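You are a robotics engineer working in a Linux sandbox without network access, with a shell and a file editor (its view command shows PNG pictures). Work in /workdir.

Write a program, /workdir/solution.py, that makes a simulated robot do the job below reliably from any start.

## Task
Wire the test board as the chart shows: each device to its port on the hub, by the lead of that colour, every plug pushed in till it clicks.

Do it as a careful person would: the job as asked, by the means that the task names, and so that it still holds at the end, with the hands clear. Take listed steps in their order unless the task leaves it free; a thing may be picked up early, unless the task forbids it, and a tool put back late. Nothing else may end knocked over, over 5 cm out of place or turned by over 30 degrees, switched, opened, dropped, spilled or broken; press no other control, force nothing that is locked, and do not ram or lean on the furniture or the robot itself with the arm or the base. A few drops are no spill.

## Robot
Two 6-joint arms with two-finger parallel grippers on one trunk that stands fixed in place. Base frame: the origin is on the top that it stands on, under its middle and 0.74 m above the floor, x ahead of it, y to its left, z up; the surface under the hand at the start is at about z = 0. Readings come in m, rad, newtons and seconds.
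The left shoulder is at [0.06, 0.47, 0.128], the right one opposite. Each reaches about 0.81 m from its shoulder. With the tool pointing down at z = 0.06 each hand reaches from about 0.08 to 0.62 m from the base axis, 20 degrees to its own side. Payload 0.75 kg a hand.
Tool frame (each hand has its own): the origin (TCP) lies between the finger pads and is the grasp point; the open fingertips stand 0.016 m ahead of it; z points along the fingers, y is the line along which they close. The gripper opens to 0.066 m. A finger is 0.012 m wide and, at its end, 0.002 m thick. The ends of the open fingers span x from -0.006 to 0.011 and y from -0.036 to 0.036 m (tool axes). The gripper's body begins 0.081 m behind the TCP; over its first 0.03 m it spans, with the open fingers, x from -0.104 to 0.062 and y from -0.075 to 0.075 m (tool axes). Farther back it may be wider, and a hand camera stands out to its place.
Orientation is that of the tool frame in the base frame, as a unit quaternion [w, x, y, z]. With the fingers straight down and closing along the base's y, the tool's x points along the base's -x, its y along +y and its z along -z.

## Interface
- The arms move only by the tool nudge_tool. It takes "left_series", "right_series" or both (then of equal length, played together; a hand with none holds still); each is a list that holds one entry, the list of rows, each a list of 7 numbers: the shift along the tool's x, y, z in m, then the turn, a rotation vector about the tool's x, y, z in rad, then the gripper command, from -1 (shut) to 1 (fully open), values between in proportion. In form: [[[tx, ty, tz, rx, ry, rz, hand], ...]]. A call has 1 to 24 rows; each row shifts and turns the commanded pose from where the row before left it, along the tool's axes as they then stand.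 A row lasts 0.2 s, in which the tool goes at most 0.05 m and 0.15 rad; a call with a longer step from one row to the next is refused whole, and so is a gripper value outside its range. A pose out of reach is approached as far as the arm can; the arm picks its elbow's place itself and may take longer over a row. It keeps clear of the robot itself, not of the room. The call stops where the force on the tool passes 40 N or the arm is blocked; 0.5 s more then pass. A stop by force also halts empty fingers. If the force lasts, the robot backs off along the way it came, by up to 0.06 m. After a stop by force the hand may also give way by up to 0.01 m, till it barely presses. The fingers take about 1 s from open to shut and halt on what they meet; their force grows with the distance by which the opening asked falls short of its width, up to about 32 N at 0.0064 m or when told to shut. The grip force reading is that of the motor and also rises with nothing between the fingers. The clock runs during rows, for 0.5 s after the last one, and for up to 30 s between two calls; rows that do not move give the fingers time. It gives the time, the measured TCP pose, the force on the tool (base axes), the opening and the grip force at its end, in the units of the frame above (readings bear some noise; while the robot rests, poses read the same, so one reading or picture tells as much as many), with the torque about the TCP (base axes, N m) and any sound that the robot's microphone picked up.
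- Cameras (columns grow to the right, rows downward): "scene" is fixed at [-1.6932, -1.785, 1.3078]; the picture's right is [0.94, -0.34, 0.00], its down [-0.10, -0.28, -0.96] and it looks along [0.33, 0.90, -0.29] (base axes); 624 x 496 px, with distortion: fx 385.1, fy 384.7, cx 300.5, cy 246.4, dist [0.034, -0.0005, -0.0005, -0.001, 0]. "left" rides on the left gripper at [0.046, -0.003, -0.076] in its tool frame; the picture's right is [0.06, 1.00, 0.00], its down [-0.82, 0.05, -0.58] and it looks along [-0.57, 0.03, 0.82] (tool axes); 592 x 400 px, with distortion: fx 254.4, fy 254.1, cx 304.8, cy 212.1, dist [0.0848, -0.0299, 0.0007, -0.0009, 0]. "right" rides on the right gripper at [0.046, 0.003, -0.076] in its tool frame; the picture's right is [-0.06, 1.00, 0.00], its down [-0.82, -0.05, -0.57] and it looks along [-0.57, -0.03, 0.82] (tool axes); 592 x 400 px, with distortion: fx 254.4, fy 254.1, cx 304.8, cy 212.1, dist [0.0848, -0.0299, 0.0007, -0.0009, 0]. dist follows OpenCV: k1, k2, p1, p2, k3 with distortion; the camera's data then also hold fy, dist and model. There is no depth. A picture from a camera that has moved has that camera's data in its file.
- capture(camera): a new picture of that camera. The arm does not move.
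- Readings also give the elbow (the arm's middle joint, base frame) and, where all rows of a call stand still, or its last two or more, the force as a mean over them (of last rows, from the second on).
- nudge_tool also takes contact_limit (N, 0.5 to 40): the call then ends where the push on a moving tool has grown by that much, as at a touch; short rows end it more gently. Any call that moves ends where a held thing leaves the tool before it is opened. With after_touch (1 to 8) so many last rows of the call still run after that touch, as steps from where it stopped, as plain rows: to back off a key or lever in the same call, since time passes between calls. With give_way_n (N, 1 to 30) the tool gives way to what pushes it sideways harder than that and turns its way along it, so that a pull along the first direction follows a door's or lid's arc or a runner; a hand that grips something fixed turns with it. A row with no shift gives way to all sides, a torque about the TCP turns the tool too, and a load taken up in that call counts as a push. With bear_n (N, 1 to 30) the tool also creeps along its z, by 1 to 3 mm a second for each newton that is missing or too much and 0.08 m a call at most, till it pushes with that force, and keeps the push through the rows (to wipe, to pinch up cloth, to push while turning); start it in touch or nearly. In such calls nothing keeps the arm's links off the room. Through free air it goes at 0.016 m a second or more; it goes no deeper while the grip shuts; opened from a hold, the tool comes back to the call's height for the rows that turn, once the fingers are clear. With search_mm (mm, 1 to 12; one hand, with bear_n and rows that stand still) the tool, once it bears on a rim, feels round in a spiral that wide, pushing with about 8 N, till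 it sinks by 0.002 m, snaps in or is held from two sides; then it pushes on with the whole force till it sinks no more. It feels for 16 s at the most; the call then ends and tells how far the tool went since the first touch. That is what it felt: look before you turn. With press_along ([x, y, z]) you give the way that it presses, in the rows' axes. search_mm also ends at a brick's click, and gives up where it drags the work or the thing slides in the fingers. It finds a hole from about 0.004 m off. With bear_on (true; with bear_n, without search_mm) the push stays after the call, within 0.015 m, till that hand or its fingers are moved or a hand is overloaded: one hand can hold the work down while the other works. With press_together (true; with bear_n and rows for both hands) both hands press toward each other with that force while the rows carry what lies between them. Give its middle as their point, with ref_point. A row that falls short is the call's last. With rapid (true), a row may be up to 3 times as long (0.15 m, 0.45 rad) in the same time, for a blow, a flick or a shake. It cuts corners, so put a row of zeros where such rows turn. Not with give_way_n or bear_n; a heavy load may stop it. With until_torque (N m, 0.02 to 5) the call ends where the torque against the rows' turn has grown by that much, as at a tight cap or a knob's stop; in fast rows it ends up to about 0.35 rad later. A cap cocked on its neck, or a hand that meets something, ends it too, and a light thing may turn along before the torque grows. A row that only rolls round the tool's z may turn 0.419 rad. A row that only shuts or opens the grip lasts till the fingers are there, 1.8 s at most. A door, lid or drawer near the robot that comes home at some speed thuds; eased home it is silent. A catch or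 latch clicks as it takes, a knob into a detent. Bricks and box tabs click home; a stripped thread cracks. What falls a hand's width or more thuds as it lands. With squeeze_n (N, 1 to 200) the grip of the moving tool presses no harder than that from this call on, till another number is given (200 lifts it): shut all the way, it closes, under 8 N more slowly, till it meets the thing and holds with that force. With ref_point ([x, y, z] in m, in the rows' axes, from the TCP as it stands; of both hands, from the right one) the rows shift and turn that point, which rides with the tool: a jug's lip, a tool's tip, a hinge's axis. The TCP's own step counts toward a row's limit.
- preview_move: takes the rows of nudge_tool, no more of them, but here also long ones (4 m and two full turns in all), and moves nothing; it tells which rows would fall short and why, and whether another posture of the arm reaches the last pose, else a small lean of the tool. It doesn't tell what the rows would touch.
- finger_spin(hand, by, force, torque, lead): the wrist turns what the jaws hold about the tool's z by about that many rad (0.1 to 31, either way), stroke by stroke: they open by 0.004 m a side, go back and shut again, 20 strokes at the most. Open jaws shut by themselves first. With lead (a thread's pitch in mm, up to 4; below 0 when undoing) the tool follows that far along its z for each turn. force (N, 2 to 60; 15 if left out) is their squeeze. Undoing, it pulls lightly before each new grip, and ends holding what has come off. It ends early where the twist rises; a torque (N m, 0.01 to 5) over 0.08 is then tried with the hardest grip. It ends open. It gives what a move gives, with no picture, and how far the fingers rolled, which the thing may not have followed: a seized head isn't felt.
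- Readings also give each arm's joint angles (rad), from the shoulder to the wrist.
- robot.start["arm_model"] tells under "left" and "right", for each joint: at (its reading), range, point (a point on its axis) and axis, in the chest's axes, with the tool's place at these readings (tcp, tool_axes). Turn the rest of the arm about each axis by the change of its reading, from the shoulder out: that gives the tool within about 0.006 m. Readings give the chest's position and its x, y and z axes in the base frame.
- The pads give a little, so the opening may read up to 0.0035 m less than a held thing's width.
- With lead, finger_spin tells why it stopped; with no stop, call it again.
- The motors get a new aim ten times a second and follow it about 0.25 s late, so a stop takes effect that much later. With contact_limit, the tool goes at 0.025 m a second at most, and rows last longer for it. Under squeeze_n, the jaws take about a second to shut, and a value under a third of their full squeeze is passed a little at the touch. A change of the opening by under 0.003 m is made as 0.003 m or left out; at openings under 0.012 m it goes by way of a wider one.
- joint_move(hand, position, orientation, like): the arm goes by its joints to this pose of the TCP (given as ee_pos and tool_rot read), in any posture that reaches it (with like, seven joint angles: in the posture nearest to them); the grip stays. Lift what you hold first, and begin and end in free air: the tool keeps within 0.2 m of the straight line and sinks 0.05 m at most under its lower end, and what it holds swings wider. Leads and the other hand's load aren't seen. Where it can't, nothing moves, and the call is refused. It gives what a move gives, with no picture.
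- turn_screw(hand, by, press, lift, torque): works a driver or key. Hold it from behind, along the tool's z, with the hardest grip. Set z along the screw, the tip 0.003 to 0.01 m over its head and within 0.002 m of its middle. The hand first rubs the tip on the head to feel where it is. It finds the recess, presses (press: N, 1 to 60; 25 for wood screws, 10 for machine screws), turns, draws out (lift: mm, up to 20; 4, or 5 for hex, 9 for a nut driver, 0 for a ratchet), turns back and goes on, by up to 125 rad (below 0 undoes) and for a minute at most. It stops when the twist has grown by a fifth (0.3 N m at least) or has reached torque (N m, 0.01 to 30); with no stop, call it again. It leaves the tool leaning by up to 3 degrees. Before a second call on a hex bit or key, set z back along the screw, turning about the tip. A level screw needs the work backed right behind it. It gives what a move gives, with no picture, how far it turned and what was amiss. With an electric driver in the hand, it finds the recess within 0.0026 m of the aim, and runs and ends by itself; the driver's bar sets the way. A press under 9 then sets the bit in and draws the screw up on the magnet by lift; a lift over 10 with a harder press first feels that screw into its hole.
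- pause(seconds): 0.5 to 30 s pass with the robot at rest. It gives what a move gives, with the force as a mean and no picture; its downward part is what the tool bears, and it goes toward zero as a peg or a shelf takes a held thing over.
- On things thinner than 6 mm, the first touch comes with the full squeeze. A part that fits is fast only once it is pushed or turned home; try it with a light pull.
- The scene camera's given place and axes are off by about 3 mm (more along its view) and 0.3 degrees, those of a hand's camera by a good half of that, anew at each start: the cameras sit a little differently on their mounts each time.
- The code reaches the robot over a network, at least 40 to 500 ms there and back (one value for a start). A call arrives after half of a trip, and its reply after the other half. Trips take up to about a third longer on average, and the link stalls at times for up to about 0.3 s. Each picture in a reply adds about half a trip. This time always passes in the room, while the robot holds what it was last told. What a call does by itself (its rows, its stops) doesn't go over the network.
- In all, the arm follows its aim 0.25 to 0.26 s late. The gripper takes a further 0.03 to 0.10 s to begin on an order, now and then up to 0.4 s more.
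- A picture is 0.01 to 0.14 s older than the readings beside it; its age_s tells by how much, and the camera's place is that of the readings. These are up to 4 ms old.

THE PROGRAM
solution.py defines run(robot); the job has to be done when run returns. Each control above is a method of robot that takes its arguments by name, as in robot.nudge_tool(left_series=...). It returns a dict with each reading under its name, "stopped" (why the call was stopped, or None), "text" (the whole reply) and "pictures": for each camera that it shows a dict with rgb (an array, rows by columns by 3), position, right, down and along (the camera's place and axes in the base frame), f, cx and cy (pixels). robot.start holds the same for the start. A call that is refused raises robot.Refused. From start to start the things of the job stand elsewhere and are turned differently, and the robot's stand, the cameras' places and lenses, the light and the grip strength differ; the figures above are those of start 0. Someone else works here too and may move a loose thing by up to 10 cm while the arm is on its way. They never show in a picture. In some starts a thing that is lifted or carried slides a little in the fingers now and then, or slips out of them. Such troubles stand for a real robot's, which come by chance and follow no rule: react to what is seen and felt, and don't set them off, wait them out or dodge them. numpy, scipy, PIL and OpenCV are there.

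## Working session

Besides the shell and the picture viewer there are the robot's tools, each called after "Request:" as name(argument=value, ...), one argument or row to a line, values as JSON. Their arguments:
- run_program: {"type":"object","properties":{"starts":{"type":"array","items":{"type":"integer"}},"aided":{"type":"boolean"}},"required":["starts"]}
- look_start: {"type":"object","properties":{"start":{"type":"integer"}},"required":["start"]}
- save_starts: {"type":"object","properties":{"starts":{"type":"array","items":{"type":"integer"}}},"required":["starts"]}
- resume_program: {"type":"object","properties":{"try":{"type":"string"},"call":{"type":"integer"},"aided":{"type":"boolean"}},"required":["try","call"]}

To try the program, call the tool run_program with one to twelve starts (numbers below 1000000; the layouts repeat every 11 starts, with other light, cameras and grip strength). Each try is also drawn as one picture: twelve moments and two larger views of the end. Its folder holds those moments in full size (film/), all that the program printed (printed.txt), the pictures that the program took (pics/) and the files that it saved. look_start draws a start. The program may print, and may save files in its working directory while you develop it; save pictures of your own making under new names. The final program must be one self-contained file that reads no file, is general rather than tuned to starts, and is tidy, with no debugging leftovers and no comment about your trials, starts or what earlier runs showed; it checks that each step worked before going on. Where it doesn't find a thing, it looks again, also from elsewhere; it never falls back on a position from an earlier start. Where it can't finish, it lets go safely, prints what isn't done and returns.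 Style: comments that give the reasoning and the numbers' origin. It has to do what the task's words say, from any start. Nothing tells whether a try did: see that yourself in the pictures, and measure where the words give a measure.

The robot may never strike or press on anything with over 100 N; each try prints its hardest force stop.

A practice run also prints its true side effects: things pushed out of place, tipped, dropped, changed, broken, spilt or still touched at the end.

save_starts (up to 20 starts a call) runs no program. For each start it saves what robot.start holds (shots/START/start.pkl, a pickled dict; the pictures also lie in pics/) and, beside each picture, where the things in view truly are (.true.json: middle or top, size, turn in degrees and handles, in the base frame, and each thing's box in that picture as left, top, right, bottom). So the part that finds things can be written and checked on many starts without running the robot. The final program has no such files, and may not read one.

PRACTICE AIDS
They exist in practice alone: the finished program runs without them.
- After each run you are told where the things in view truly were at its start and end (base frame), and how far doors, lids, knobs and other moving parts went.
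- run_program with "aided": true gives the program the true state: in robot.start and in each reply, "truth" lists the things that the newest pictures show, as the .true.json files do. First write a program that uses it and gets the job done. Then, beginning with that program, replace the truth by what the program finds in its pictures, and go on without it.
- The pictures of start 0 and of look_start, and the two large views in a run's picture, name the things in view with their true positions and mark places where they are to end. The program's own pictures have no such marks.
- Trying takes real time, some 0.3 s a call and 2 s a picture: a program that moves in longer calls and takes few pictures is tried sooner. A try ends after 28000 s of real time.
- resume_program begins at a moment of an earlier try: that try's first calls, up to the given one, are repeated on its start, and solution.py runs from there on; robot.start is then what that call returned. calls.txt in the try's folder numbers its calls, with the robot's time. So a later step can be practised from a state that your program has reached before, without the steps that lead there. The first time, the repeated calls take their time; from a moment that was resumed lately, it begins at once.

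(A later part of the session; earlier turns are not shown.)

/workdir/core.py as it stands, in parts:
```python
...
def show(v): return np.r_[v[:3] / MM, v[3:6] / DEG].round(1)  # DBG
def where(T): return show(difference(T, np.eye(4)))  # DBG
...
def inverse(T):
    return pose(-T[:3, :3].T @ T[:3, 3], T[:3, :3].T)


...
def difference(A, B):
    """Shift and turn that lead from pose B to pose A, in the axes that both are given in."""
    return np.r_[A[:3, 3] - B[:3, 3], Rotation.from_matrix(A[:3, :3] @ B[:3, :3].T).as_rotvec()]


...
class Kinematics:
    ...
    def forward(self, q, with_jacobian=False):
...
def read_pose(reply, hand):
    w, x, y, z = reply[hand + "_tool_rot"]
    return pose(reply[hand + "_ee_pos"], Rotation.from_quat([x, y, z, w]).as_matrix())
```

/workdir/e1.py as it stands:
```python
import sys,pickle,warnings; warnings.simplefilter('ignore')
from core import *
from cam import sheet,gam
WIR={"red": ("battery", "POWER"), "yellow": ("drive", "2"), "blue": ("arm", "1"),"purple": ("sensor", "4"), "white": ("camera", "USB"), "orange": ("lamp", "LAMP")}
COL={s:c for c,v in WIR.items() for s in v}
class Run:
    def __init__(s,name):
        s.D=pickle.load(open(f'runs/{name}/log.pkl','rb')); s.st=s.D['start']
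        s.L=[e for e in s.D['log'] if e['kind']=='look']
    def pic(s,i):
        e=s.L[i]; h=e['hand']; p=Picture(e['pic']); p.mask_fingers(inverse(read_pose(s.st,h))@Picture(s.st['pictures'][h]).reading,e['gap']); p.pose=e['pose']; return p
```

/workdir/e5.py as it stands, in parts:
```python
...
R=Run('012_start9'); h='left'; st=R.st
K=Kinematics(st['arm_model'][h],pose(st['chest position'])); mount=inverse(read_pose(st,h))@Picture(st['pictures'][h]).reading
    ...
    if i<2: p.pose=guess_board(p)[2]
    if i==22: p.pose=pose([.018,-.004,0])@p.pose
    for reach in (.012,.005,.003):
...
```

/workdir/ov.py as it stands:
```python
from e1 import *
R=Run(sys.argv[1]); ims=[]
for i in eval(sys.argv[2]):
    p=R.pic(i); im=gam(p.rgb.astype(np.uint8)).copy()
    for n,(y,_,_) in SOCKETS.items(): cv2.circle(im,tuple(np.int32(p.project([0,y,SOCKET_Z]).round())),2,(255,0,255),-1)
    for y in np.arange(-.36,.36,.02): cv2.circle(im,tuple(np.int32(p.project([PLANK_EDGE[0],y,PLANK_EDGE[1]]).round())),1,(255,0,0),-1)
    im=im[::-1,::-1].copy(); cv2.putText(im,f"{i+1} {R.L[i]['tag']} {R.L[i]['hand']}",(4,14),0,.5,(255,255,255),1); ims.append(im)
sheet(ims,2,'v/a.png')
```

```bash
cd /workdir && sed -i 's/pose(\[.018,-.004,0\])/pose([-.013,.004,0])/' e5.py && python e5.py 2>&1 | tail -22
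```

```text
2 ['battery', 'drive', 'arm', 'POWER', '1', '2', '3', '4', '5', 'USB'] 39 res 0.11 [-197.6  147.7  164.8] [ 1.2  0.1  2.  -0.8  1.   1.6]
4 ['arm', 'POWER', '1', '2', '5'] 18 res 0.07 [-162.4   59.3  131.9] [ 1.1  0.4  1.5 -0.4  1.1  1.6]
5 ['drive', 'arm'] 13 res 0.02 [-164.7  276.1  144.4] [ 0.7 -0.1  2.3 -0.3  0.6  0.8]
23 ['arm', 'POWER', '2', '3', '5', 'USB', 'LAMP'] 28 res 0.26 [-75.2  16.9 186. ] [ 0.9  1.   0.3 -0.   1.8  0.9]
[1, 3, 4] dq [-0.1  0.4 -0.  -1.7  1.3 -1.3] [-444.4    2.    -0.6    0.    -0.1   -0.6] mount [ 0.8 -0.6 -0.7 -0.1  0.2  0.1] cost 3
    1 [-0.6 -0.   0.1] [-0.2  0.5  0.9 -0.1  0.1 -0. ]
    2 [ 0.1 -0.1  0.1] [ 0.5 -0.1  0.8 -0.   0.2  0. ]
    4 [ 0.1  0.1 -0.1] [ 0.4  0.3  0.5  0.   0.2 -0.1]
    5 [-0.4  0.1  0.2] [-0.5  0.1  0.   0.  -0.1 -0. ]
    23 [ 6.8 -8.3 14.2] [ 4.5 -2.8 12.9 -2.  -0.9 -0.4]
[0, 1, 3, 4] dq [-0.1  0.3  0.2 -1.7  1.2 -1.2] [-443.8    0.4   -0.4    0.1   -0.2   -0.6] mount [ 1.5 -0.5 -0.5 -0.2  0.2  0.1] cost 5
    1 [-0.1 -0.   0. ] [ 0.2  0.3  0.5 -0.1  0.1 -0. ]
    2 [ 0.1 -0.1 -0. ] [ 0.6 -0.1  0.7 -0.   0.2  0. ]
    4 [ 0.1  0.1 -0. ] [ 0.4  0.1  0.5  0.   0.2 -0. ]
    5 [-0.5  0.   0.2] [-0.7 -0.1 -0.   0.  -0.1  0. ]
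    23 [ 7.6 -8.8 14.5] [ 5.1 -3.6 13.1 -1.9 -1.  -0.3]
[0, 1, 3, 4, 22] dq [ 0.2  2.9 -2.4 -2.1  2.2 -0.1] [-453.7   25.1    2.4    0.2   -0.    -1.3] mount [-9.5  0.9  2.5  0.  -0.3 -0.1] cost 75
    1 [-3.  -0.3  3.4] [-3.3 -0.5  2.8 -0.1 -0.1  0.1]
    2 [ 0.5 -1.   0.2] [ 0.8 -1.2  0.6 -0.   0.1  0. ]
    4 [ 1.   3.1 -5.6] [ 1.4  2.4 -5.1  0.4  0.2  0. ]
    5 [ 0.7  0.7 -0.3] [ 2.1  0.3  1.8  0.3  0.7 -0.1]
    23 [ 0.3 -2.2  1.7] [-0.7  1.3  1.1 -1.3 -0.4 -0.1]
```

```bash
cd /workdir && cat >> e5.py <<'E'
np.set_printoptions(precision=3)
e=R.L[22]; p=R.pic(22); T=p.reading@inverse(mount)
print(show(difference(K.forward(e['q']),T)),e['q'],T[:3,3])
ms=[m for m in R.D['log'] if m['kind']=='move' and m['hand']=='left']
for m in ms[-4:]+ms[4:9]:
    r=m['reply']; q=np.array(r['left_joint angles'])[K.JOINTS]
    print(r['time'],q,show(difference(K.forward(q),read_pose(r,'left'))),show(difference(m['command'],read_pose(r,'left'))), r['left_ft_force'])
print(e['pic'].get('age_s'))
E
python e5.py 2>&1 | tail -11; sed -n 1,400p runs/012_start9/calls.txt | grep -n "capture" | sed -n 21,24p
```

```text
[-0.  0. -0. -0. -0.  0.] [ 0.911  0.987  0.292 -0.037  1.789  0.922] [0.425 0.012 0.131]
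946.0 [1.216 0.119 1.639 0.192 1.421 1.215] [-0.2 -0.2 -0.4  0.1  0.1 -0. ] [-2.6  1.6  5.2 -0.4  0.6  0.1] [3.2, -6.5, 0.8]
949.1 [ 0.89  -0.478  2.232  0.173  1.461  0.892] [ 0.2 -0.4  0.2 -0.1  0.   0.1] [ 1.6  3.  -1.2  0.4  0.3  0.4] [2.1, -4.8, 1.6]
952.3 [-0.089 -0.433  2.173  0.058  1.297 -0.07 ] [ 0.2 -0.1  0.2 -0.  -0.1  0. ] [ 4.6  2.2  4.5  1.2 -0.4  0.3] [-4.6, -2.0, -2.0]
954.7 [ 0.532 -0.511  1.984  0.01   1.66   0.531] [0.  0.1 0.2 0.1 0.1 0. ] [ 3.8 -3.7  1.7  0.8  0.2  0.1] [-2.7, 3.2, -3.9]
22.6 [ 0.744 -0.141  2.26  -0.349  0.588  0.785] [ 0.1 -0.3 -0.1  0.1  0.1 -0. ] [ 1.3  3.3  1.9  0.3 -0.1 -0. ] [4.4, -5.6, -1.1]
24.8 [ 0.827 -0.382  2.197 -0.286  0.901  0.75 ] [ 0.  -0.  -0.2 -0.   0.1  0. ] [ 0.6 -2.5  4.8 -0.4 -0.4 -0.8] [1.5, 0.8, -4.2]
26.9 [ 0.548 -0.489  1.974  0.002  1.658  0.546] [ 0.1 -0.1  0.1  0.1 -0.   0. ] [ 0.7  0.   3.2  0.1 -0.1  0.1] [0.0, -1.4, -2.7]
148.3 [ 0.911  0.993  0.281 -0.037  1.794  0.923] [ 0.4 -0.2 -0.1 -0.   0.   0. ] [-2.1 -3.3  0.6 -0.4 -0.3 -0. ] [-3.3, 5.7, 0.4]
152.7 [ 0.546 -0.501  1.972  0.003  1.655  0.543] [ 0.2 -0.3  0.2 -0.  -0.   0.1] [ 1.1 -0.6  0.2  0.6  0.7  0.2] [3.5, -3.1, 2.1]
0.114
61:61 121.1 s capture
75:75 140.8 s capture
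78:78 148.4 s capture
81:81 155.9 s capture
```

```bash
cd /workdir && python - <<'E'
from e1 import *
np.set_printoptions(precision=2)
R=Run('012_start9')
for i,e in enumerate(R.L[:52]):
    if i>10: print(i+1,e['hand'],e['tag'],e['q'],where(e['pose'])[:3],e.get('used'))
E
python ov.py 012_start9 "[30,31,32,33]"
```

```text
12 right calibrate [ 0.77 -0.12  2.24 -0.44  0.61  0.75] [-164.1 -272.7  146.1] ['sensor', 'camera']
13 right view [ 0.95  0.37  1.24 -0.14  1.49  0.93] [-141.6  -99.   252. ] ['POWER', '5', 'USB', 'LAMP', 'sensor']
14 right view [ 0.48 -0.14  1.9  -0.1   1.3   0.47] [-140.9 -327.8  250. ] ['USB', 'LAMP', 'lamp']
15 right view [ 0.74 -0.49  2.21 -0.13  1.35  0.73] [-262.6 -329.4  251.4] ['camera', 'lamp']
16 right view [ 1.09  0.53  1.07 -0.15  1.5   1.07] [-172.   -28.2  221.1] ['2', '3', '4', '5', 'USB', 'LAMP']
17 right hover [ 1.15  0.58  1.21 -0.29  1.31  1.4 ] [-180.5   -6.8  151.4] ['5', 'USB']
18 right front [ 1.02  0.76  1.   -0.26  1.26  1.04] [-105.6  -10.9  118.1] ['4']
19 right view [ 1.04  0.31  1.44 -0.15  1.34  1.03] [-183.6  -92.5  216.2] ['5', 'USB', 'LAMP', 'sensor']
20 right hover [ 1.08  0.45  1.42 -0.28  1.32  1.92] [-158.6  -45.7  153.2] ['sensor', 'camera', 'lamp']
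21 right front [ 0.8   0.32  1.75 -0.25  0.92  0.88] [-107.4 -176.4  121. ] ['sensor']
22 right inspect [ 0.77  0.41  1.34 -0.12  1.32  0.75] [ -74.2 -150.7  200.8] ['5', 'USB', 'LAMP', 'camera', 'lamp']
23 left inspect [ 0.91  0.99  0.29 -0.04  1.79  0.92] [-71.4  14.2 198.1] []
24 right view [ 0.95  0.36  1.25 -0.14  1.48  0.94] [-142.4  -98.5  251.5] ['POWER', '5', 'USB', 'LAMP']
25 right view [ 0.48 -0.15  1.91 -0.1   1.3   0.47] [-141.7 -329.   250.5] ['USB', 'LAMP', 'lamp']
26 right view [ 0.74 -0.49  2.2  -0.12  1.36  0.73] [-262.2 -329.2  253.1] ['camera', 'lamp']
27 right view [ 1.2   0.15  1.55 -0.16  1.41  1.18] [-263.9  -99.4  250.5] ['3', '5', 'USB', 'LAMP', 'camera']
28 right view [1.25 0.14 1.61 0.09 1.46 1.2 ] [-315.7  -97.8  249.4] ['2', '3', '5', 'USB', 'LAMP', 'camera']
29 right view [ 0.92 -0.47  2.23  0.07  1.47  0.87] [-317.4 -299.5  252.2] ['camera', 'lamp']
30 right view [-0.05 -0.42  2.16 -0.04  1.31 -0.07] [-191.7 -481.1  249. ] []
31 left view [ 0.91  0.34  1.27 -0.04  1.46  0.95] [-141.5  102.6  251.7] ['battery', 'POWER', '1', '2', 'LAMP']
32 left view [ 0.45 -0.17  1.93  0.01  1.27  0.48] [-143.6  331.6  248.4] ['battery', '1']
33 left view [ 0.7  -0.52  2.23 -0.02  1.34  0.74] [-264.2  335.6  250. ] ['battery', 'drive']
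34 left view [ 1.16  0.13  1.57 -0.06  1.38  1.21] [-260.9  103.7  250.1] ['arm', 'POWER', '1', '2', '3']
35 left view [1.21 0.11 1.65 0.19 1.42 1.22] [-314.   102.6  246.1] ['drive', 'arm', 'POWER', '1', '2', '3', '5']
36 left view [ 0.88 -0.48  2.24  0.17  1.46  0.89] [-315.4  304.4  249.8] ['battery', 'drive', 'arm']
37 left view [-0.1  -0.44  2.17  0.06  1.3  -0.08] [-194.   484.7  248.1] []
38 right view [ 0.95  0.36  1.24 -0.14  1.48  0.93] [-142.6  -98.8  252.4] ['POWER', '5', 'USB', 'LAMP']
39 right view [ 0.48 -0.15  1.91 -0.09  1.3   0.46] [-143.  -329.7  251.4] ['USB', 'LAMP', 'lamp']
40 right view [ 0.75 -0.5   2.2  -0.13  1.35  0.73] [-262.8 -329.7  252. ] ['camera', 'lamp']
41 right view [ 1.2   0.14  1.56 -0.16  1.4   1.19] [-264.5 -100.2  249.4] ['3', '5', 'USB', 'LAMP', 'camera']
42 right view [1.25 0.14 1.62 0.08 1.45 1.2 ] [-316.   -97.7  246.6] ['2', '3', '5', 'USB', 'LAMP', 'camera']
43 right view [ 0.92 -0.46  2.23  0.07  1.47  0.87] [-316.1 -300.   251.4] ['camera', 'lamp']
44 right view [-0.05 -0.42  2.16 -0.04  1.32 -0.08] [-192.1 -481.4  249. ] []
45 left view [ 0.91  0.34  1.27 -0.04  1.45  0.95] [-140.9  103.6  250.6] ['battery', 'POWER', '1', '2', 'LAMP']
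46 left view [ 0.44 -0.16  1.92  0.01  1.28  0.47] [-142.9  333.1  249.2] ['battery', 'POWER', '1']
47 left view [ 0.7  -0.52  2.22 -0.02  1.34  0.74] [-262.7  334.1  250.6] ['battery', 'drive']
48 left view [ 1.16  0.13  1.57 -0.05  1.38  1.2 ] [-260.6  104.1  249.5] ['arm', 'POWER', '1', '2', '3']
49 left view [1.21 0.11 1.64 0.2  1.43 1.21] [-314.2  103.1  246.9] ['drive', 'arm', 'POWER', '1', '2', '3', '5']
50 left view [ 0.88 -0.48  2.24  0.17  1.47  0.89] [-315.2  304.4  250.7] ['battery', 'drive', 'arm']
51 left view [-0.09 -0.44  2.17  0.05  1.3  -0.07] [-194.4  483.   247.3] []
52 right view [ 0.95  0.36  1.25 -0.14  1.48  0.94] [-142.6  -99.4  251.1] ['POWER', '5', 'USB', 'LAMP']
```

View /workdir/v/a.png

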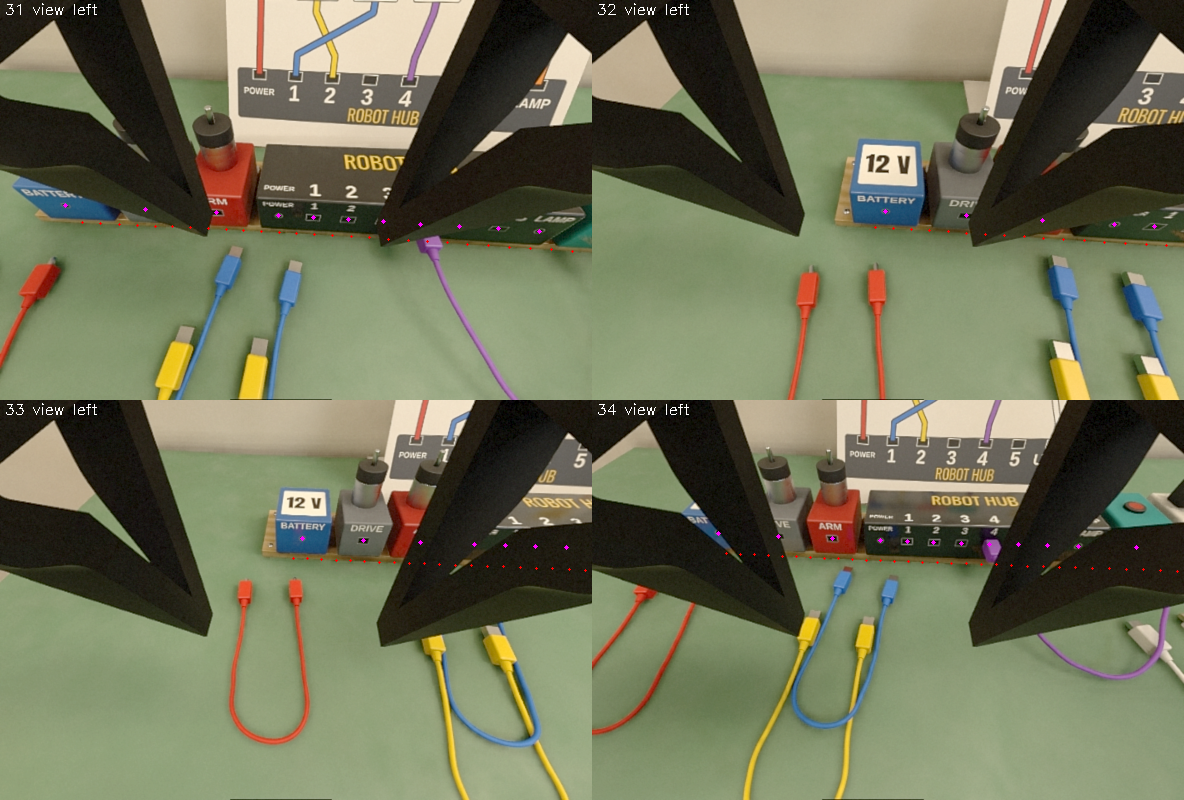

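```bash
cd /workdir && ls && wc -l core.py job.py solution.py && cat solution.py && cat core.py
```

```text
__pycache__
act.py
ba2.pkl
ba2.py
bposes.pkl
cal.pkl
cam.py
core.py
dev.py
e1.py
e2.py
e3.py
e4.py
e5.py
f1.py
f2.py
geo.py
job.py
k1.py
k2.py
k3.py
kin.py
lay.py
layouts.pkl
old
ortho.png
ortho.py
ov.py
pics
plane.pkl
plugobs.pkl
runs
s1.py
s2.py
s3.py
s4.py
s5.py
s6.py
sfm.pkl
sfm.py
sfm_tr.py
shots
solution.py
start0
t1.py
t2.py
t3.py
t4.py
tr.py
tracks.pkl
v
vw.py
  586 core.py
  569 job.py
   11 solution.py
 1166 total
import sys, io, contextlib; sys.path.insert(0,'/workdir')
import job
def only(j):
    full=dict(j.wiring); j.wiring={'purple':full['purple']}
    o=j.open_sockets
job.TEST=only
def run(robot):
    with open('notes.txt','w',buffering=1) as f, contextlib.redirect_stdout(f):
        job.run(robot)
    t=open('notes.txt').read().split('\n')
    print(t[-2], {k:sum(k in l for l in t) for k in ('=====','FAILED','STOPPED','rescue','SLID','pop','look front')})
import copy
import itertools

import numpy as np
import cv2
from scipy.spatial.transform import Rotation
from scipy.ndimage import gaussian_filter1d

import pickle, time  # DBG
np.set_printoptions(precision=1, suppress=True, linewidth=190)  # DBG
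LOG = []  # DBG
def show(v): return np.r_[v[:3] / MM, v[3:6] / DEG].round(1)  # DBG
def where(T): return show(difference(T, np.eye(4)))  # DBG
def note(*a): print(len([e for e in LOG if e["kind"] == "look"]), *a)  # DBG
MM = 0.001
DEG = np.pi / 180

SOCKET_Z = 40 * MM
# name: (y, shape, grey level of the face around it relative to the socket's rim)
SOCKETS = {
    "battery": (330 * MM, "round", 0.45), "drive": (252 * MM, "block", 0.6), "arm": (182 * MM, "block", 0.45),
    "POWER": (119 * MM, "round", 0.12), "1": (85 * MM, "block", 0.12), "2": (51 * MM, "block", 0.12),
    "3": (17 * MM, "block", 0.12), "4": (-17 * MM, "block", 0.12), "5": (-51 * MM, "block", 0.12),
    "USB": (-85 * MM, "flat", 0.12), "LAMP": (-119 * MM, "round", 0.12),
    "sensor": (-182 * MM, "block", 0.45), "camera": (-252 * MM, "flat", 1.3), "lamp": (-324 * MM, "round", 0.9),
}
MOUTH = {"block": (13.0 * MM, 8.9 * MM), "flat": (13.0 * MM, 5.4 * MM), "round": (6.1 * MM, 6.1 * MM)}
RIM = 0.9 * MM
PLANK_EDGE = np.array([4.5, 0.5]) * MM
# y from, y to, colour
BOXES = [(0.296, 0.364, (25, 65, 125)), (0.224, 0.280, (90, 88, 85)), (0.154, 0.210, (150, 25, 15)),
         (-0.140, 0.140, (35, 32, 27)), (-0.210, -0.154, (20, 100, 90)), (-0.280, -0.224, (180, 168, 150)),
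         (-0.354, -0.294, (185, 140, 10))]
FINGER_OUTLINE = np.array([(9, 0, 16), (-2, 0, 16), (-10, 0, -50), (-10, 0, -66), (10, 80, -66), (21, 80, -40), (21, 21, -40)]) * MM
PLANK_RGB = (100, 75, 35)
TABLE_RGB = np.array([75.0, 100.0, 62.0])


def pose(position=(0, 0, 0), rotation=None):
    T = np.eye(4)
    T[:3, 3] = position
    if rotation is not None:
        T[:3, :3] = rotation
    return T


def rotvec(v):
    return cv2.Rodrigues(np.asarray(v, float))[0]


def step_pose(v):
    return pose(v[:3], rotvec(v[3:6]))


def inverse(T):
    return pose(-T[:3, :3].T @ T[:3, 3], T[:3, :3].T)


def apply(T, points):
    return np.asarray(points, float) @ T[:3, :3].T + T[:3, 3]


def difference(A, B):
    """Shift and turn that lead from pose B to pose A, in the axes that both are given in."""
    return np.r_[A[:3, 3] - B[:3, 3], Rotation.from_matrix(A[:3, :3] @ B[:3, :3].T).as_rotvec()]


def nearest_rotation(M):
    u, _, vt = np.linalg.svd(np.asarray(M, float))
    return u @ vt


def hand_down(position, lean=0.0, yaw=0.0):
    return pose(position, rotvec([0, 0, yaw]) @ rotvec([0, -lean, 0]) @ np.diag([-1.0, 1.0, -1.0]))


def jacobian(f, x, eps=1e-5):
    f0 = f(x)
    return f0, np.array([(f(x + eps * e) - f0) / eps for e in np.eye(len(x))]).T


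class Picture:
    def __init__(self, data):
        self.rgb = np.asarray(data["rgb"]).astype(np.float32)
        self.grey = self.rgb.mean(axis=2)
        self.focal = np.array([data["f"], data.get("fy", data["f"])], float)
        self.centre = np.array([data["cx"], data["cy"]], float)
        self.dist = np.array(data.get("dist", np.zeros(5)), float)
        self.reading = pose(data["position"], nearest_rotation(np.array([data["right"], data["down"], data["along"]]).T))
        self.pose = self.reading
        self.clear = np.ones(self.grey.shape, np.float32)
        self.masks = {}

    def project(self, points, camera=None):
        camera = self.pose if camera is None else camera
        return self.pixels((np.asarray(points, float) - camera[:3, 3]) @ camera[:3, :3])

    def pixels(self, c):
        depth = np.maximum(c[..., 2], 1e-4)
        x, y = c[..., 0] / depth, c[..., 1] / depth
        r2 = np.minimum(x * x + y * y, 2.5)
        k1, k2, p1, p2, k3 = self.dist.tolist()
        k = 1 + r2 * (k1 + r2 * (k2 + r2 * k3))
        xy = np.clip(x * y, -2, 2)
        u = x * k + 2 * p1 * xy + p2 * (r2 + 2 * np.minimum(x * x, r2))
        v = y * k + 2 * p2 * xy + p1 * (r2 + 2 * np.minimum(y * y, r2))
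        return np.clip(np.stack([u, v], -1) * self.focal + self.centre, -5000, 5000)

    @staticmethod
    def sample(image, pixels):
        uv = pixels.astype(np.float32)
        return cv2.remap(image, uv[..., 0], uv[..., 1], cv2.INTER_LINEAR)

    def mask_fingers(self, mount, gap):
        for side in (-1, 1):
            corners = (FINGER_OUTLINE + [0, gap / 2, 0]) * [1, side, 1]
            outline = np.concatenate([np.linspace(a, b, 8) for a, b in zip(corners, np.roll(corners, -1, axis=0))])
            cv2.fillPoly(self.clear, [np.round(self.project(outline, mount)).astype(np.int32)], 0.0)
        self.clear[:2] = 0

    def cover(self, image, corners):
        seen_from = apply(inverse(self.pose), corners)
        if seen_from[:, 2].min() > 0.02:
            cv2.fillConvexPoly(image, cv2.convexHull(np.round(self.pixels(seen_from)).astype(np.int32)), 0.0)
        return image

    def without(self, plugs):
        rest = copy.copy(self)
        rest.clear = self.clear.copy()
        for plug in plugs:
            self.cover(rest.clear, apply(plug, box_corners(-26 * MM, 15 * MM, 17 * MM, 16 * MM)))
        return rest

    def mask(self, colour):
        if not self.masks:
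            self.masks.update(colour_masks(self))
        return self.masks[colour]


def face_grid(y, z):
    return np.stack(np.broadcast_arrays(0.0, y[None, :], z[:, None]), -1)


def peak_offset(before, at, after):
    curve = before - 2 * at + after
    return 0.5 * (before - after) / curve if curve < 0 else 0.0


def guess_board(picture):
    points, colours = [], []
    for y0, y1, rgb in BOXES:
        for y in np.linspace(y0 + 0.007, y1 - 0.007, int((y1 - y0) / 0.03) + 2):
            points += [(0, y, 0.022), (0, y, 0.046), (0.006, y, 0.065), (0.004, y, 0.006), (-0.01, y, 0)]
            colours += [rgb, rgb, rgb, PLANK_RGB, TABLE_RGB]
    points, wanted = np.array(points, np.float32), np.log(np.array(colours, np.float32) + 15)
    image = np.log(balanced(picture) + 15)
    eye, axes = picture.reading[:3, 3], picture.reading[:3, :3]

    def poses(v):
        boards = Rotation.from_rotvec(v[:, 2:3] * [0, 0, 1]).as_matrix()
        turns = boards.transpose(0, 2, 1) @ Rotation.from_rotvec(v[:, 3:6]).as_matrix() @ axes
        return np.einsum("nji,nj->ni", boards, eye - v[:, [0, 1, 6]]), turns

    def score(v):
        places, turns = poses(v)
        uv = picture.pixels((points - places[:, None].astype(np.float32)) @ turns.astype(np.float32))
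        off = picture.sample(image, uv) - wanted
        light = off.mean(-1)
        miss = ((off - light[..., None]) ** 2).sum(-1) / 0.3 ** 2 + light ** 2 / 0.6 ** 2
        fit = ((np.exp(-miss / 2) - 0.3) * picture.sample(picture.clear, uv)).sum(1)
        return fit - 0.5 * ((v[:, 3:] / errors) ** 2).sum(1)

    errors = np.r_[[3 * DEG] * 3, 6 * MM]
    random = np.random.default_rng(0)
    v = np.c_[random.uniform([0.15, -0.25, -20 * DEG], [0.7, 0.25, 20 * DEG], (30000, 3)),
              random.normal(0, errors, (30000, 4))]
    for k in range(14):
        scores = score(v)
        best = v[np.argsort(-scores)[:max(20, int(400 * 0.75 ** k))]]
        a, b, c = (best[random.integers(len(best), size=2500)] for _ in range(3))
        jitter = random.normal(0, np.r_[10 * MM, 10 * MM, 1.5 * DEG, errors / 3], a.shape) * 0.82 ** k
        v = np.r_[best, a + jitter + (b - c) * random.choice([0, 0.5], (2500, 1))]
    places, turns = poses(v[:1])
    return scores.max(), pose([v[0, 0], v[0, 1], 0], rotvec([0, 0, v[0, 2]])), pose(places[0], turns[0])


def balanced(picture):
    r, g, b = np.moveaxis(picture.rgb, -1, 0)
    table = (g > 1.1 * r) & (g > 1.25 * b) & (g < 2.2 * r) & (g > 30) & (picture.clear > 0)
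    if table.sum() < 500:
        return picture.rgb
    return (picture.rgb * TABLE_RGB / np.median(picture.rgb[table], axis=0)).astype(np.float32)


def socket_pattern(shape, level, cell, blur):
    half = np.array(MOUTH[shape]) / 2
    ny, nz = np.ceil((half + RIM + 2 * MM) / cell).astype(int)
    y, z = np.abs(np.arange(-ny, ny + 1) * cell)[None], np.abs(np.arange(-nz, nz + 1) * cell)[:, None]
    outside = np.hypot(y, z) - half[0] if shape == "round" else np.maximum(y - half[0], z - half[1])
    ramp = lambda d: np.clip(d / cell + 0.5, 0, 1)
    pattern = 0.06 + 0.94 * ramp(outside) + (level - 1) * ramp(outside - RIM)
    return cv2.GaussianBlur(pattern.astype(np.float32), (0, 0), blur[0] / cell, sigmaY=blur[1] / cell)


def find_sockets(picture, reach, skip=()):
    found = []
    cell = 0.3 * MM
    for name, (y, shape, level) in SOCKETS.items():
        centre = np.array([0, y, SOCKET_Z])
        uv = picture.project([centre, centre + [0, MM, 0], centre + [0, 0, MM]])
        scale = np.linalg.norm(uv[1:] - uv[0], axis=1) / MM
        if name in skip or scale.min() < 0.4 / MM or picture.sample(picture.clear, uv[None, :1])[0, 0] < 1:
            continue
        pattern = socket_pattern(shape, level, cell, 0.8 / scale)
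        n = int(reach / cell) + 1
        nz, ny = np.array(pattern.shape) // 2 + n
        pixels = picture.project(face_grid(y + np.arange(-ny, ny + 1) * cell, SOCKET_Z + np.arange(-nz, nz + 1) * cell))
        patch = picture.sample(picture.grey, pixels)
        sharp = lambda a: a - 0.8 * cv2.GaussianBlur(a, (0, 0), 2 * MM / cell, borderType=cv2.BORDER_REPLICATE)
        match = cv2.matchTemplate(sharp(patch), sharp(pattern), cv2.TM_CCOEFF_NORMED)
        i, j = np.unravel_index(np.argmax(match), match.shape)
        if not (0 < i < 2 * n and 0 < j < 2 * n) or match[i, j] < 0.65:
            continue
        dz = (i - n + peak_offset(*match[i - 1:i + 2, j])) * cell
        dy = (j - n + peak_offset(*match[i, j - 1:j + 2])) * cell
        found.append((name, centre, picture.project(centre + [0, dy, dz]), match[i, j]))
    return found


def find_plank_edge(picture, reach):
    found = []
    cell = 0.25 * MM
    offsets = np.arange(-reach - 3 * MM, reach + 3 * MM, cell)
    for y in np.arange(-0.36, 0.361, 0.024):
        point = np.array([PLANK_EDGE[0], y, PLANK_EDGE[1]])
        pixels = picture.project(point + face_grid(np.linspace(-8 * MM, 8 * MM, 12), offsets))
        if picture.sample(picture.clear, pixels).min() < 1:
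            continue
        rgb = np.median(picture.sample(picture.rgb, pixels), axis=1)
        scale = np.linalg.norm(pixels[-1, 0] - pixels[0, 0]) / len(offsets)
        slope = gaussian_filter1d(rgb[:, 0] - rgb[:, 1], 1.0 / scale, order=1)
        k = int(np.argmax(slope))
        n = int(3 * MM / cell)
        if not n <= k < len(slope) - n:
            continue
        table, wood = rgb[k - n], rgb[k + n]
        if not (table[1] > 1.05 * table[0] and 1.05 * wood[1] < wood[0] < 1.6 * wood[1] and wood[1] > 1.2 * wood[2]):
            continue
        seen = point + [0, 0, offsets[k] + cell * peak_offset(*slope[k - 1:k + 2])]
        a, b = picture.project([seen, seen + [0, MM, 0]])
        along = (b - a) / np.linalg.norm(b - a)
        found.append((point, a, np.array([-along[1], along[0]])))
    return found


BODY = np.array([28, 15, 14]) * MM
ROUNDING = 1.8 * MM
BOOT_LENGTH, BOOT_RADIUS = 10 * MM, 4.5 * MM
HUES = {"red": (-20, 18), "orange": (18, 38), "yellow": (38, 64), "blue": (195, 245), "purple": (250, 320)}
COLOURS = [*HUES, "white"]
SHADES = {"red": ["red", "orange"], "orange": ["red", "orange", "yellow"], "yellow": ["orange", "yellow"]}


def colour_masks(picture):
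    rgb = cv2.GaussianBlur(picture.rgb, (0, 0), 0.6)
    hue, saturation, value = np.moveaxis(cv2.cvtColor(rgb, cv2.COLOR_RGB2HSV), -1, 0)
    table = (hue > 70) & (hue < 140) & (saturation > 0.14) & (value > 40) & (picture.clear > 0)
    green = np.median(rgb[table], axis=0) if table.sum() > 500 else np.array([111.0, 136.0, 97.0])
    redder = rgb[..., 0] / (rgb[..., 1] + 1) > 1.13 * green[0] / green[1]
    masks = {"white": redder & (saturation < 0.33) & (value > 0.6 * green[1]) & (rgb[..., 0] < 1.22 * rgb[..., 1])}
    for colour, (low, high) in HUES.items():
        masks[colour] = ((hue - low) % 360 < high - low) & (saturation > (0.3 if low > 180 else 0.45)) & (value > 0.3 * green[1])
    return {colour: mask.astype(np.float32) for colour, mask in masks.items()}


def body_outline(eye):
    """Points on the plug's outline as seen from `eye`, and the outward direction at each (plug frame)."""
    core = BODY / 2 - ROUNDING
    points, normals = [], []
    for axis in range(3):
        j, k = (axis + 1) % 3, (axis + 2) % 3
        for sj in (-1, 1):
            for sk in (-1, 1):
                corner, normal = np.zeros(3), np.zeros(3)
                corner[j], corner[k] = sj * core[j], sk * core[k]
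                view = eye - corner
                normal[j], normal[k] = view[k], -view[j]
                normal /= np.linalg.norm(normal)
                normal *= np.sign(normal[j] * sj + normal[k] * sk)
                if min(normal[j] * sj, normal[k] * sk) < 0:
                    continue
                for t in np.linspace(-1, 1, (14, 12, 7)[axis]):
                    points.append(corner + ROUNDING * normal + np.eye(3)[axis] * t * core[axis])
                    normals.append(normal)
    points, normals = np.array(points), np.array(normals)
    rays = (points - eye) / np.linalg.norm(points - eye, axis=1, keepdims=True)
    keep = np.ones(len(points), bool)
    for back in np.linspace(2 * MM, 2 * BOOT_LENGTH, 12):
        radius = np.interp(back, [0, BOOT_LENGTH], [BOOT_RADIUS, 3 * MM]) + 0.6 * MM
        keep &= np.linalg.norm(np.cross(rays, [-BODY[0] / 2 - back, 0, 0] - eye), axis=1) > radius
    return points[keep], normals[keep]


def outline_edges(picture, mask, plug, camera, reach):
    points, normals = body_outline(apply(inverse(plug), camera[:3, 3]))
    uv = picture.project(apply(plug, points), camera)
    out = picture.project(apply(plug, points + MM * normals), camera) - uv
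    out /= np.linalg.norm(out, axis=1, keepdims=True)
    offsets = np.arange(-reach - 3, reach + 3.01, 0.25)
    lines = uv[:, None] + offsets[None, :, None] * out[:, None]
    inside = picture.sample(mask, lines)
    clear = picture.sample(picture.clear, lines)
    rgb = np.mean([picture.sample(picture.rgb, lines + s * out[:, None, ::-1] * [1, -1]) for s in (-1, 0, 1)], axis=0)
    window = np.lib.stride_tricks.sliding_window_view
    own, light = window(inside, 6, axis=1).mean(-1), window(rgb.max(-1), 6, axis=1).mean(-1)
    leaves = (own[:, 1:-18] > 0.7) & ((own[:, 18:-1] < 0.5) | (light[:, 18:-1] < 0.6 * light[:, 1:-18]))
    seen = window(clear, 25, axis=1).min(-1) > 0.99
    strength = np.linalg.norm(gaussian_filter1d(rgb, 3, axis=1, order=1), axis=2)
    peak = (strength[:, 12:-12] >= strength[:, 11:-13]) & (strength[:, 12:-12] > strength[:, 13:-11])
    worth = strength[:, 12:-12] * (peak & seen & leaves) / (1 + (offsets[12:-12] / reach) ** 2)
    found = []
    for i, k in enumerate(np.argmax(worth, axis=1)):
        if worth[i, k] > 0:
            offset = offsets[k + 12] + 0.25 * peak_offset(*strength[i, k + 11:k + 14])
            found.append((points[i], uv[i] + out[i] * offset, out[i]))
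    return found, len(points)


def fit_plug(picture, mask, expected, spread, camera, reaches=(6, 3, 2)):
    v = np.zeros(6)
    information = np.diag(1 / np.asarray(spread) ** 2)
    share = 0.0
    for reach in reaches:
        found, total = outline_edges(picture, mask, expected @ step_pose(v), camera, reach)
        if len(found) < 8:
            return expected @ step_pose(v), 0.0
        points, seen, normals = (np.array(column) for column in zip(*found))
        misses = lambda w: ((picture.project(apply(expected @ step_pose(w), points), camera) - seen) * normals).sum(1) / 0.6
        for tolerance in (2 * reach, reach, 1.5):
            r, J = jacobian(misses, v)
            weight = 1 / (1 + (r / tolerance) ** 2)
            v = v - np.linalg.solve(information + J.T @ (J * weight[:, None]), J.T @ (weight * r) + information @ v)
        share = np.sum(np.abs(misses(v)) < 2) / total
    return expected @ step_pose(v), share


LYING = np.r_[20 * MM, 20 * MM, 0.5 * MM, 1 * DEG, 1 * DEG, 30 * DEG]
PROPPED = np.r_[20 * MM, 20 * MM, 3 * MM, 15 * DEG, 10 * DEG, 30 * DEG]
HALF_TURN = pose(rotation=np.diag([-1.0, -1.0, 1.0]))


def box_corners(x0, x1, width, height):
    return np.array([(x, y * width / 2, z * height / 2) for x in (x0, x1) for y in (-1, 1) for z in (-1, 1)])


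PLUG_PARTS = [box_corners(-14 * MM, 14 * MM, 14 * MM, 13 * MM), box_corners(-24 * MM, -14 * MM, 6.5 * MM, 6.5 * MM),
              box_corners(-34 * MM, -24 * MM, 3.5 * MM, 3.5 * MM)]


def heading(plug):
    return np.arctan2(plug[1, 0], plug[0, 0])


def boot_evidence(picture, mask, plug):
    pixels = picture.project(apply(plug, [[(x * MM, 0, MM) for x in range(-26, -17)]]))
    return np.mean((picture.sample(mask, pixels) - 0.5) * picture.sample(picture.clear, pixels))


def find_plugs(picture, colour):
    mask = picture.mask(colour)
    eye, level = picture.pose[:3, 3], BODY[2] / 2
    xs = np.arange(eye[0] - 0.3, min(eye[0] + 0.4, -5 * MM), MM)
    ys = np.arange(eye[1] - 0.35, eye[1] + 0.35, MM)
    if len(xs) < 20:
        return []
    pixels = picture.project(np.stack(np.broadcast_arrays(xs[:, None], ys[None], level), -1))
    known = picture.sample(picture.clear, pixels)
    plan = picture.sample(mask, pixels) * known
    disc = lambda size: cv2.getStructuringElement(cv2.MORPH_ELLIPSE, (size, size))
    solid = cv2.morphologyEx((plan > 0.5).astype(np.uint8), cv2.MORPH_OPEN, disc(7))
    solid = cv2.morphologyEx(cv2.morphologyEx(solid, cv2.MORPH_CLOSE, disc(9)), cv2.MORPH_OPEN, disc(11))
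    _, _, stats, middles = cv2.connectedComponentsWithStats(solid)
    plugs = []
    for area, (j, i) in zip(stats[1:, cv2.CC_STAT_AREA], middles[1:]):
        if not 200 < area < 2500:
            continue
        i0, j0 = max(int(i) - 36, 0), max(int(j) - 36, 0)
        window, weight = (a[i0:int(i) + 37, j0:int(j) + 37] for a in (plan, known))
        trials = []
        for yaw in np.arange(0, 360, 10) * DEG:
            for ahead in (0, 3 * MM):
                plug = pose([xs[0] + i * MM, ys[0] + j * MM, level], rotvec([0, 0, yaw])) @ pose([ahead, 0, 0])
                drawn = np.zeros_like(window)
                for part in PLUG_PARTS:
                    p = apply(plug, part)
                    p = eye + (p - eye) * ((level - eye[2]) / (p[:, 2:] - eye[2]))
                    corners = ((p[:, 1::-1] - [ys[j0], xs[i0]]) / MM * 4).astype(np.int32)
                    cv2.fillConvexPoly(drawn, cv2.convexHull(corners), 1.0, shift=2)
                trials.append(((drawn * window).sum() / (np.maximum(drawn, window) * weight).sum(), plug))
        rough = max(trials, key=lambda trial: trial[0])[1]
        plug, share = fit_plug(picture, mask, rough, LYING, picture.pose)
        if share < 0.85:
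            propped, better = fit_plug(picture, mask, rough @ pose([0, 0, 2 * MM]), PROPPED, picture.pose)
            if better > share + 0.15:
                plug, share = propped, better
        lead = boot_evidence(picture, mask, plug) - boot_evidence(picture, mask, plug @ HALF_TURN)
        middle_seen = picture.sample(picture.clear, picture.project(apply(plug, PLUG_PARTS[0][None]))).mean()
        if share > 0.5 and abs(lead) > 0.15 and middle_seen > 0.7:
            plugs.append((plug if lead > 0 else plug @ HALF_TURN, share))
    return plugs


def seat(socket, out=0.0):
    return pose([-BODY[0] / 2 - out, SOCKETS[socket][0], SOCKET_Z])


def stands_out(picture, colour, socket):
    """How far a plug stands out of its socket: None if the picture can't tell, infinite if no plug is there."""
    home, mask = seat(socket), picture.mask(colour)
    rear = box_corners(-30 * MM, -4 * MM, 18 * MM, 15 * MM)
    corners = picture.project(apply(home, rear))
    pixels = np.stack(np.meshgrid(*[np.arange(a - 1, b + 1, 0.5) for a, b in zip(corners.min(0), corners.max(0))]), -1)

    def drawn(parts, plug):
        image = np.zeros(pixels.shape[:2], np.uint8)
        for part in parts:
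            outline = (picture.project(apply(plug, part)) - pixels[0, 0]) * 8
            cv2.fillConvexPoly(image, cv2.convexHull(outline.astype(np.int32)), 1, shift=2)
        return image

    own, zone = picture.sample(mask, pixels), drawn([rear], home)
    other = np.max([picture.sample(picture.mask(c), pixels) for c in COLOURS if c != colour], axis=0)
    known = picture.sample(picture.clear, pixels) * zone * np.maximum(own, 1 - other)
    if known.sum() < 0.5 * zone.sum():
        return None
    outs = np.arange(-2, 12, 0.5) * MM
    misfits = [(np.abs(drawn(PLUG_PARTS, seat(socket, out)) - own) * known).sum() / known.sum() for out in outs]
    by_rear = outs[np.argmin(misfits)]
    plug, share = fit_plug(picture, mask, seat(socket, by_rear), np.r_[4 * MM, MM, 0.5 * MM, DEG, DEG, 3 * DEG], picture.pose)
    by_outline = home[0, 3] - plug[0, 3]
    note("   stands", socket, round(by_rear / MM, 1), round(min(misfits), 2), round(known.sum() / zone.sum(), 2), round(by_outline / MM, 1), round(share, 2))  # DBG
    if share < 0.5:
        return np.inf if min(misfits) > 0.3 else by_rear
    return max(by_outline, (by_outline + by_rear) / 2)


class Clutter:
    """Tells where leads run near a plug. A point in space can hold one only if every picture shows a lead there."""

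    def __init__(self, colour, plug, pictures):
        self.views = []
        for picture in pictures:
            masks = {c: cv2.morphologyEx(picture.mask(c), cv2.MORPH_OPEN, np.ones((3, 3), np.uint8)) for c in COLOURS}
            for own in SHADES.get(colour, [colour]):
                picture.cover(masks[own], apply(plug, box_corners(-16 * MM, 16 * MM, 20 * MM, 17 * MM)))
                picture.cover(masks[own], apply(plug, box_corners(-70 * MM, 0, 13 * MM, 15 * MM)))
            picture.cover(masks["white"], apply(plug, box_corners(13 * MM, 28 * MM, 15 * MM, 10 * MM)))
            self.views.append((picture, np.max(list(masks.values()), axis=0)))

    def share(self, columns):
        """The share of these columns of points that a lead passes through."""
        taken, seen = np.ones(columns.shape[:2], np.float32), np.zeros(columns.shape[:2], bool)
        for picture, leads in self.views:
            eye, pixels = picture.pose[:3, 3], picture.project(columns)
            behind = eye[0] + (columns[..., 0] - eye[0]) * eye[2] / np.maximum(eye[2] - columns[..., 2], MM)
            known = (picture.sample(picture.clear, pixels) > 0.99) & (behind < 2 * MM)
            taken, seen = np.where(known, np.minimum(taken, picture.sample(leads, pixels)), taken), seen | known
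        return float((taken * seen > 0.5).any(axis=1).mean())


def columns(xs, ys, zs):
    return np.stack(np.meshgrid(xs, ys, zs, indexing="ij"), -1).reshape(-1, len(zs), 3) * MM


class Kinematics:
    JOINTS = [0, 1, 3, 4, 5, 6]

    def __init__(self, model, chest):
        self.home = np.array(model["at"], float)[self.JOINTS]
        self.range = np.array(model["range"], float)[self.JOINTS]
        self.points = apply(chest, np.array(model["point"], float)[self.JOINTS])
        axes = np.array(model["axis"], float)[self.JOINTS] @ chest[:3, :3].T
        self.axes = axes / np.linalg.norm(axes, axis=1, keepdims=True)
        self.tool = chest @ pose(model["tcp"], nearest_rotation(np.array(model["tool_axes"]).T))

    def forward(self, q, with_jacobian=False):
        T, axes, points = np.eye(4), [], []
        for axis, point, angle in zip(self.axes, self.points, q - self.home):
            axes.append(T[:3, :3] @ axis)
            points.append(apply(T, point))
            R = rotvec(axis * angle)
            T = T @ pose(point - R @ point, R)
        T = T @ self.tool
        if not with_jacobian:
            return T
        return T, np.vstack([np.cross(axes, T[:3, 3] - np.array(points)).T, np.array(axes).T])

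    def solve(self, target, q):
        q = np.array(q, float)
        for _ in range(60):
            T, J = self.forward(q, True)
            error = difference(target, T)
            if np.abs(error).max() < 1e-7:
                break
            change = np.linalg.solve(J.T @ J + 1e-6 * np.eye(6), J.T @ error)
            q += change * min(1.0, 0.3 / np.abs(change).max())
        return q


class Calibration:
    LOCAL = np.r_[[0.35 * MM] * 3, [0.1 * DEG] * 3]

    def __init__(self, kinematics, mount):
        self.kinematics, self.mount = kinematics, mount
        self.reset(np.eye(4))

    def reset(self, board):
        self.state = np.zeros(24)
        self.state[:6] = difference(inverse(board), np.eye(4))
        spread = np.r_[20 * MM, 20 * MM, 2 * MM, 0.2 * DEG, 0.2 * DEG, 4 * DEG,
                       np.array([1, 1, 1.5, 3.5, 3.5, 3.5]) * DEG, [1.5 * MM] * 3, [0.25 * DEG] * 3, self.LOCAL]
        self.covariance = np.diag(spread ** 2)
        self.q = None

    def tool(self, q, state=None):
        s = self.state if state is None else state
        return step_pose(s[:6]) @ self.kinematics.forward(q + s[6:12]) @ step_pose(s[18:])

    def camera_on_tool(self, state=None):
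        return self.mount @ step_pose((self.state if state is None else state)[12:18])

    def camera(self, q, state=None):
        return self.tool(q, state) @ self.camera_on_tool(state)

    def joints_for(self, target, q):
        s = self.state
        return self.kinematics.solve(inverse(step_pose(s[:6])) @ target @ inverse(step_pose(s[18:])), q + s[6:12]) - s[6:12]

    def moved_to(self, q):
        if self.q is not None:
            keep = 0.9 * np.exp(-np.linalg.norm(q - self.q) / 0.4)
            fade = np.r_[np.ones(18), [keep] * 6]
            self.state = self.state * fade
            self.covariance = self.covariance * np.outer(fade, fade)
            self.covariance[18:, 18:] += np.diag(self.LOCAL ** 2) * (1 - keep ** 2)
        self.q = q

    def update(self, picture, q, skip=(), guess=None):
        self.moved_to(q)
        prior, information = self.state.copy(), np.linalg.inv(self.covariance)
        state, covariance, used = prior.copy(), self.covariance, []
        for _ in range(0 if guess is None else 3):
            r, J = jacobian(lambda s: difference(self.camera(q, s), guess) / MM, state)
            state = state - np.linalg.solve(information + J.T @ J, J.T @ r + information @ (state - prior))
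        for _ in range(4):
            picture.pose = self.camera(q, state)
            ahead = np.array([0, np.clip(picture.pose[1, 3], -0.33, 0.33), SOCKET_Z])
            on_camera = apply(inverse(picture.pose), ahead)
            _, J = jacobian(lambda s: apply(self.camera(q, s), on_camera), state)
            reach = np.clip(4 * np.sqrt(np.trace(J @ covariance @ J.T)), 3 * MM, 14 * MM)
            sockets, edge = find_sockets(picture, reach, skip), find_plank_edge(picture, min(reach, 9 * MM))
            if len(sockets) + len(edge) == 0:
                break
            points = np.array([s[1] for s in sockets for _ in (0, 1)] + [e[0] for e in edge])
            seen = np.array([s[2] for s in sockets for _ in (0, 1)] + [e[1] for e in edge])
            normals = np.array([n for _ in sockets for n in ((1, 0), (0, 1))] + [e[2] for e in edge], float)
            noise = np.r_[[0.2 + 2 * max(0, 0.9 - s[3]) for s in sockets for _ in (0, 1)], [0.7] * len(edge)]
            misses = lambda s: ((picture.project(points, self.camera(q, s)) - seen) * normals).sum(1) / noise
            for tolerance in (30, 10, 5, 3, 2, 2):
                r, J = jacobian(misses, state)
                size = np.abs(r)
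                size[:2 * len(sockets)] = np.repeat(np.hypot(*r[:2 * len(sockets)].reshape(-1, 2).T), 2)
                weight = 1 / (1 + (size / tolerance) ** 2) ** 2
                covariance = np.linalg.inv(information + J.T @ (J * weight[:, None]))
                state = state - covariance @ (J.T @ (weight * r) + information @ (state - prior))
            used = [s[0] for s, w in zip(sockets, weight[::2]) if w > 0.15]
            if reach < 5 * MM:
                break
        self.state, self.covariance = state, covariance
        picture.pose = self.camera(q)
        return used


def read_pose(reply, hand):
    w, x, y, z = reply[hand + "_tool_rot"]
    return pose(reply[hand + "_ee_pos"], Rotation.from_quat([x, y, z, w]).as_matrix())
```

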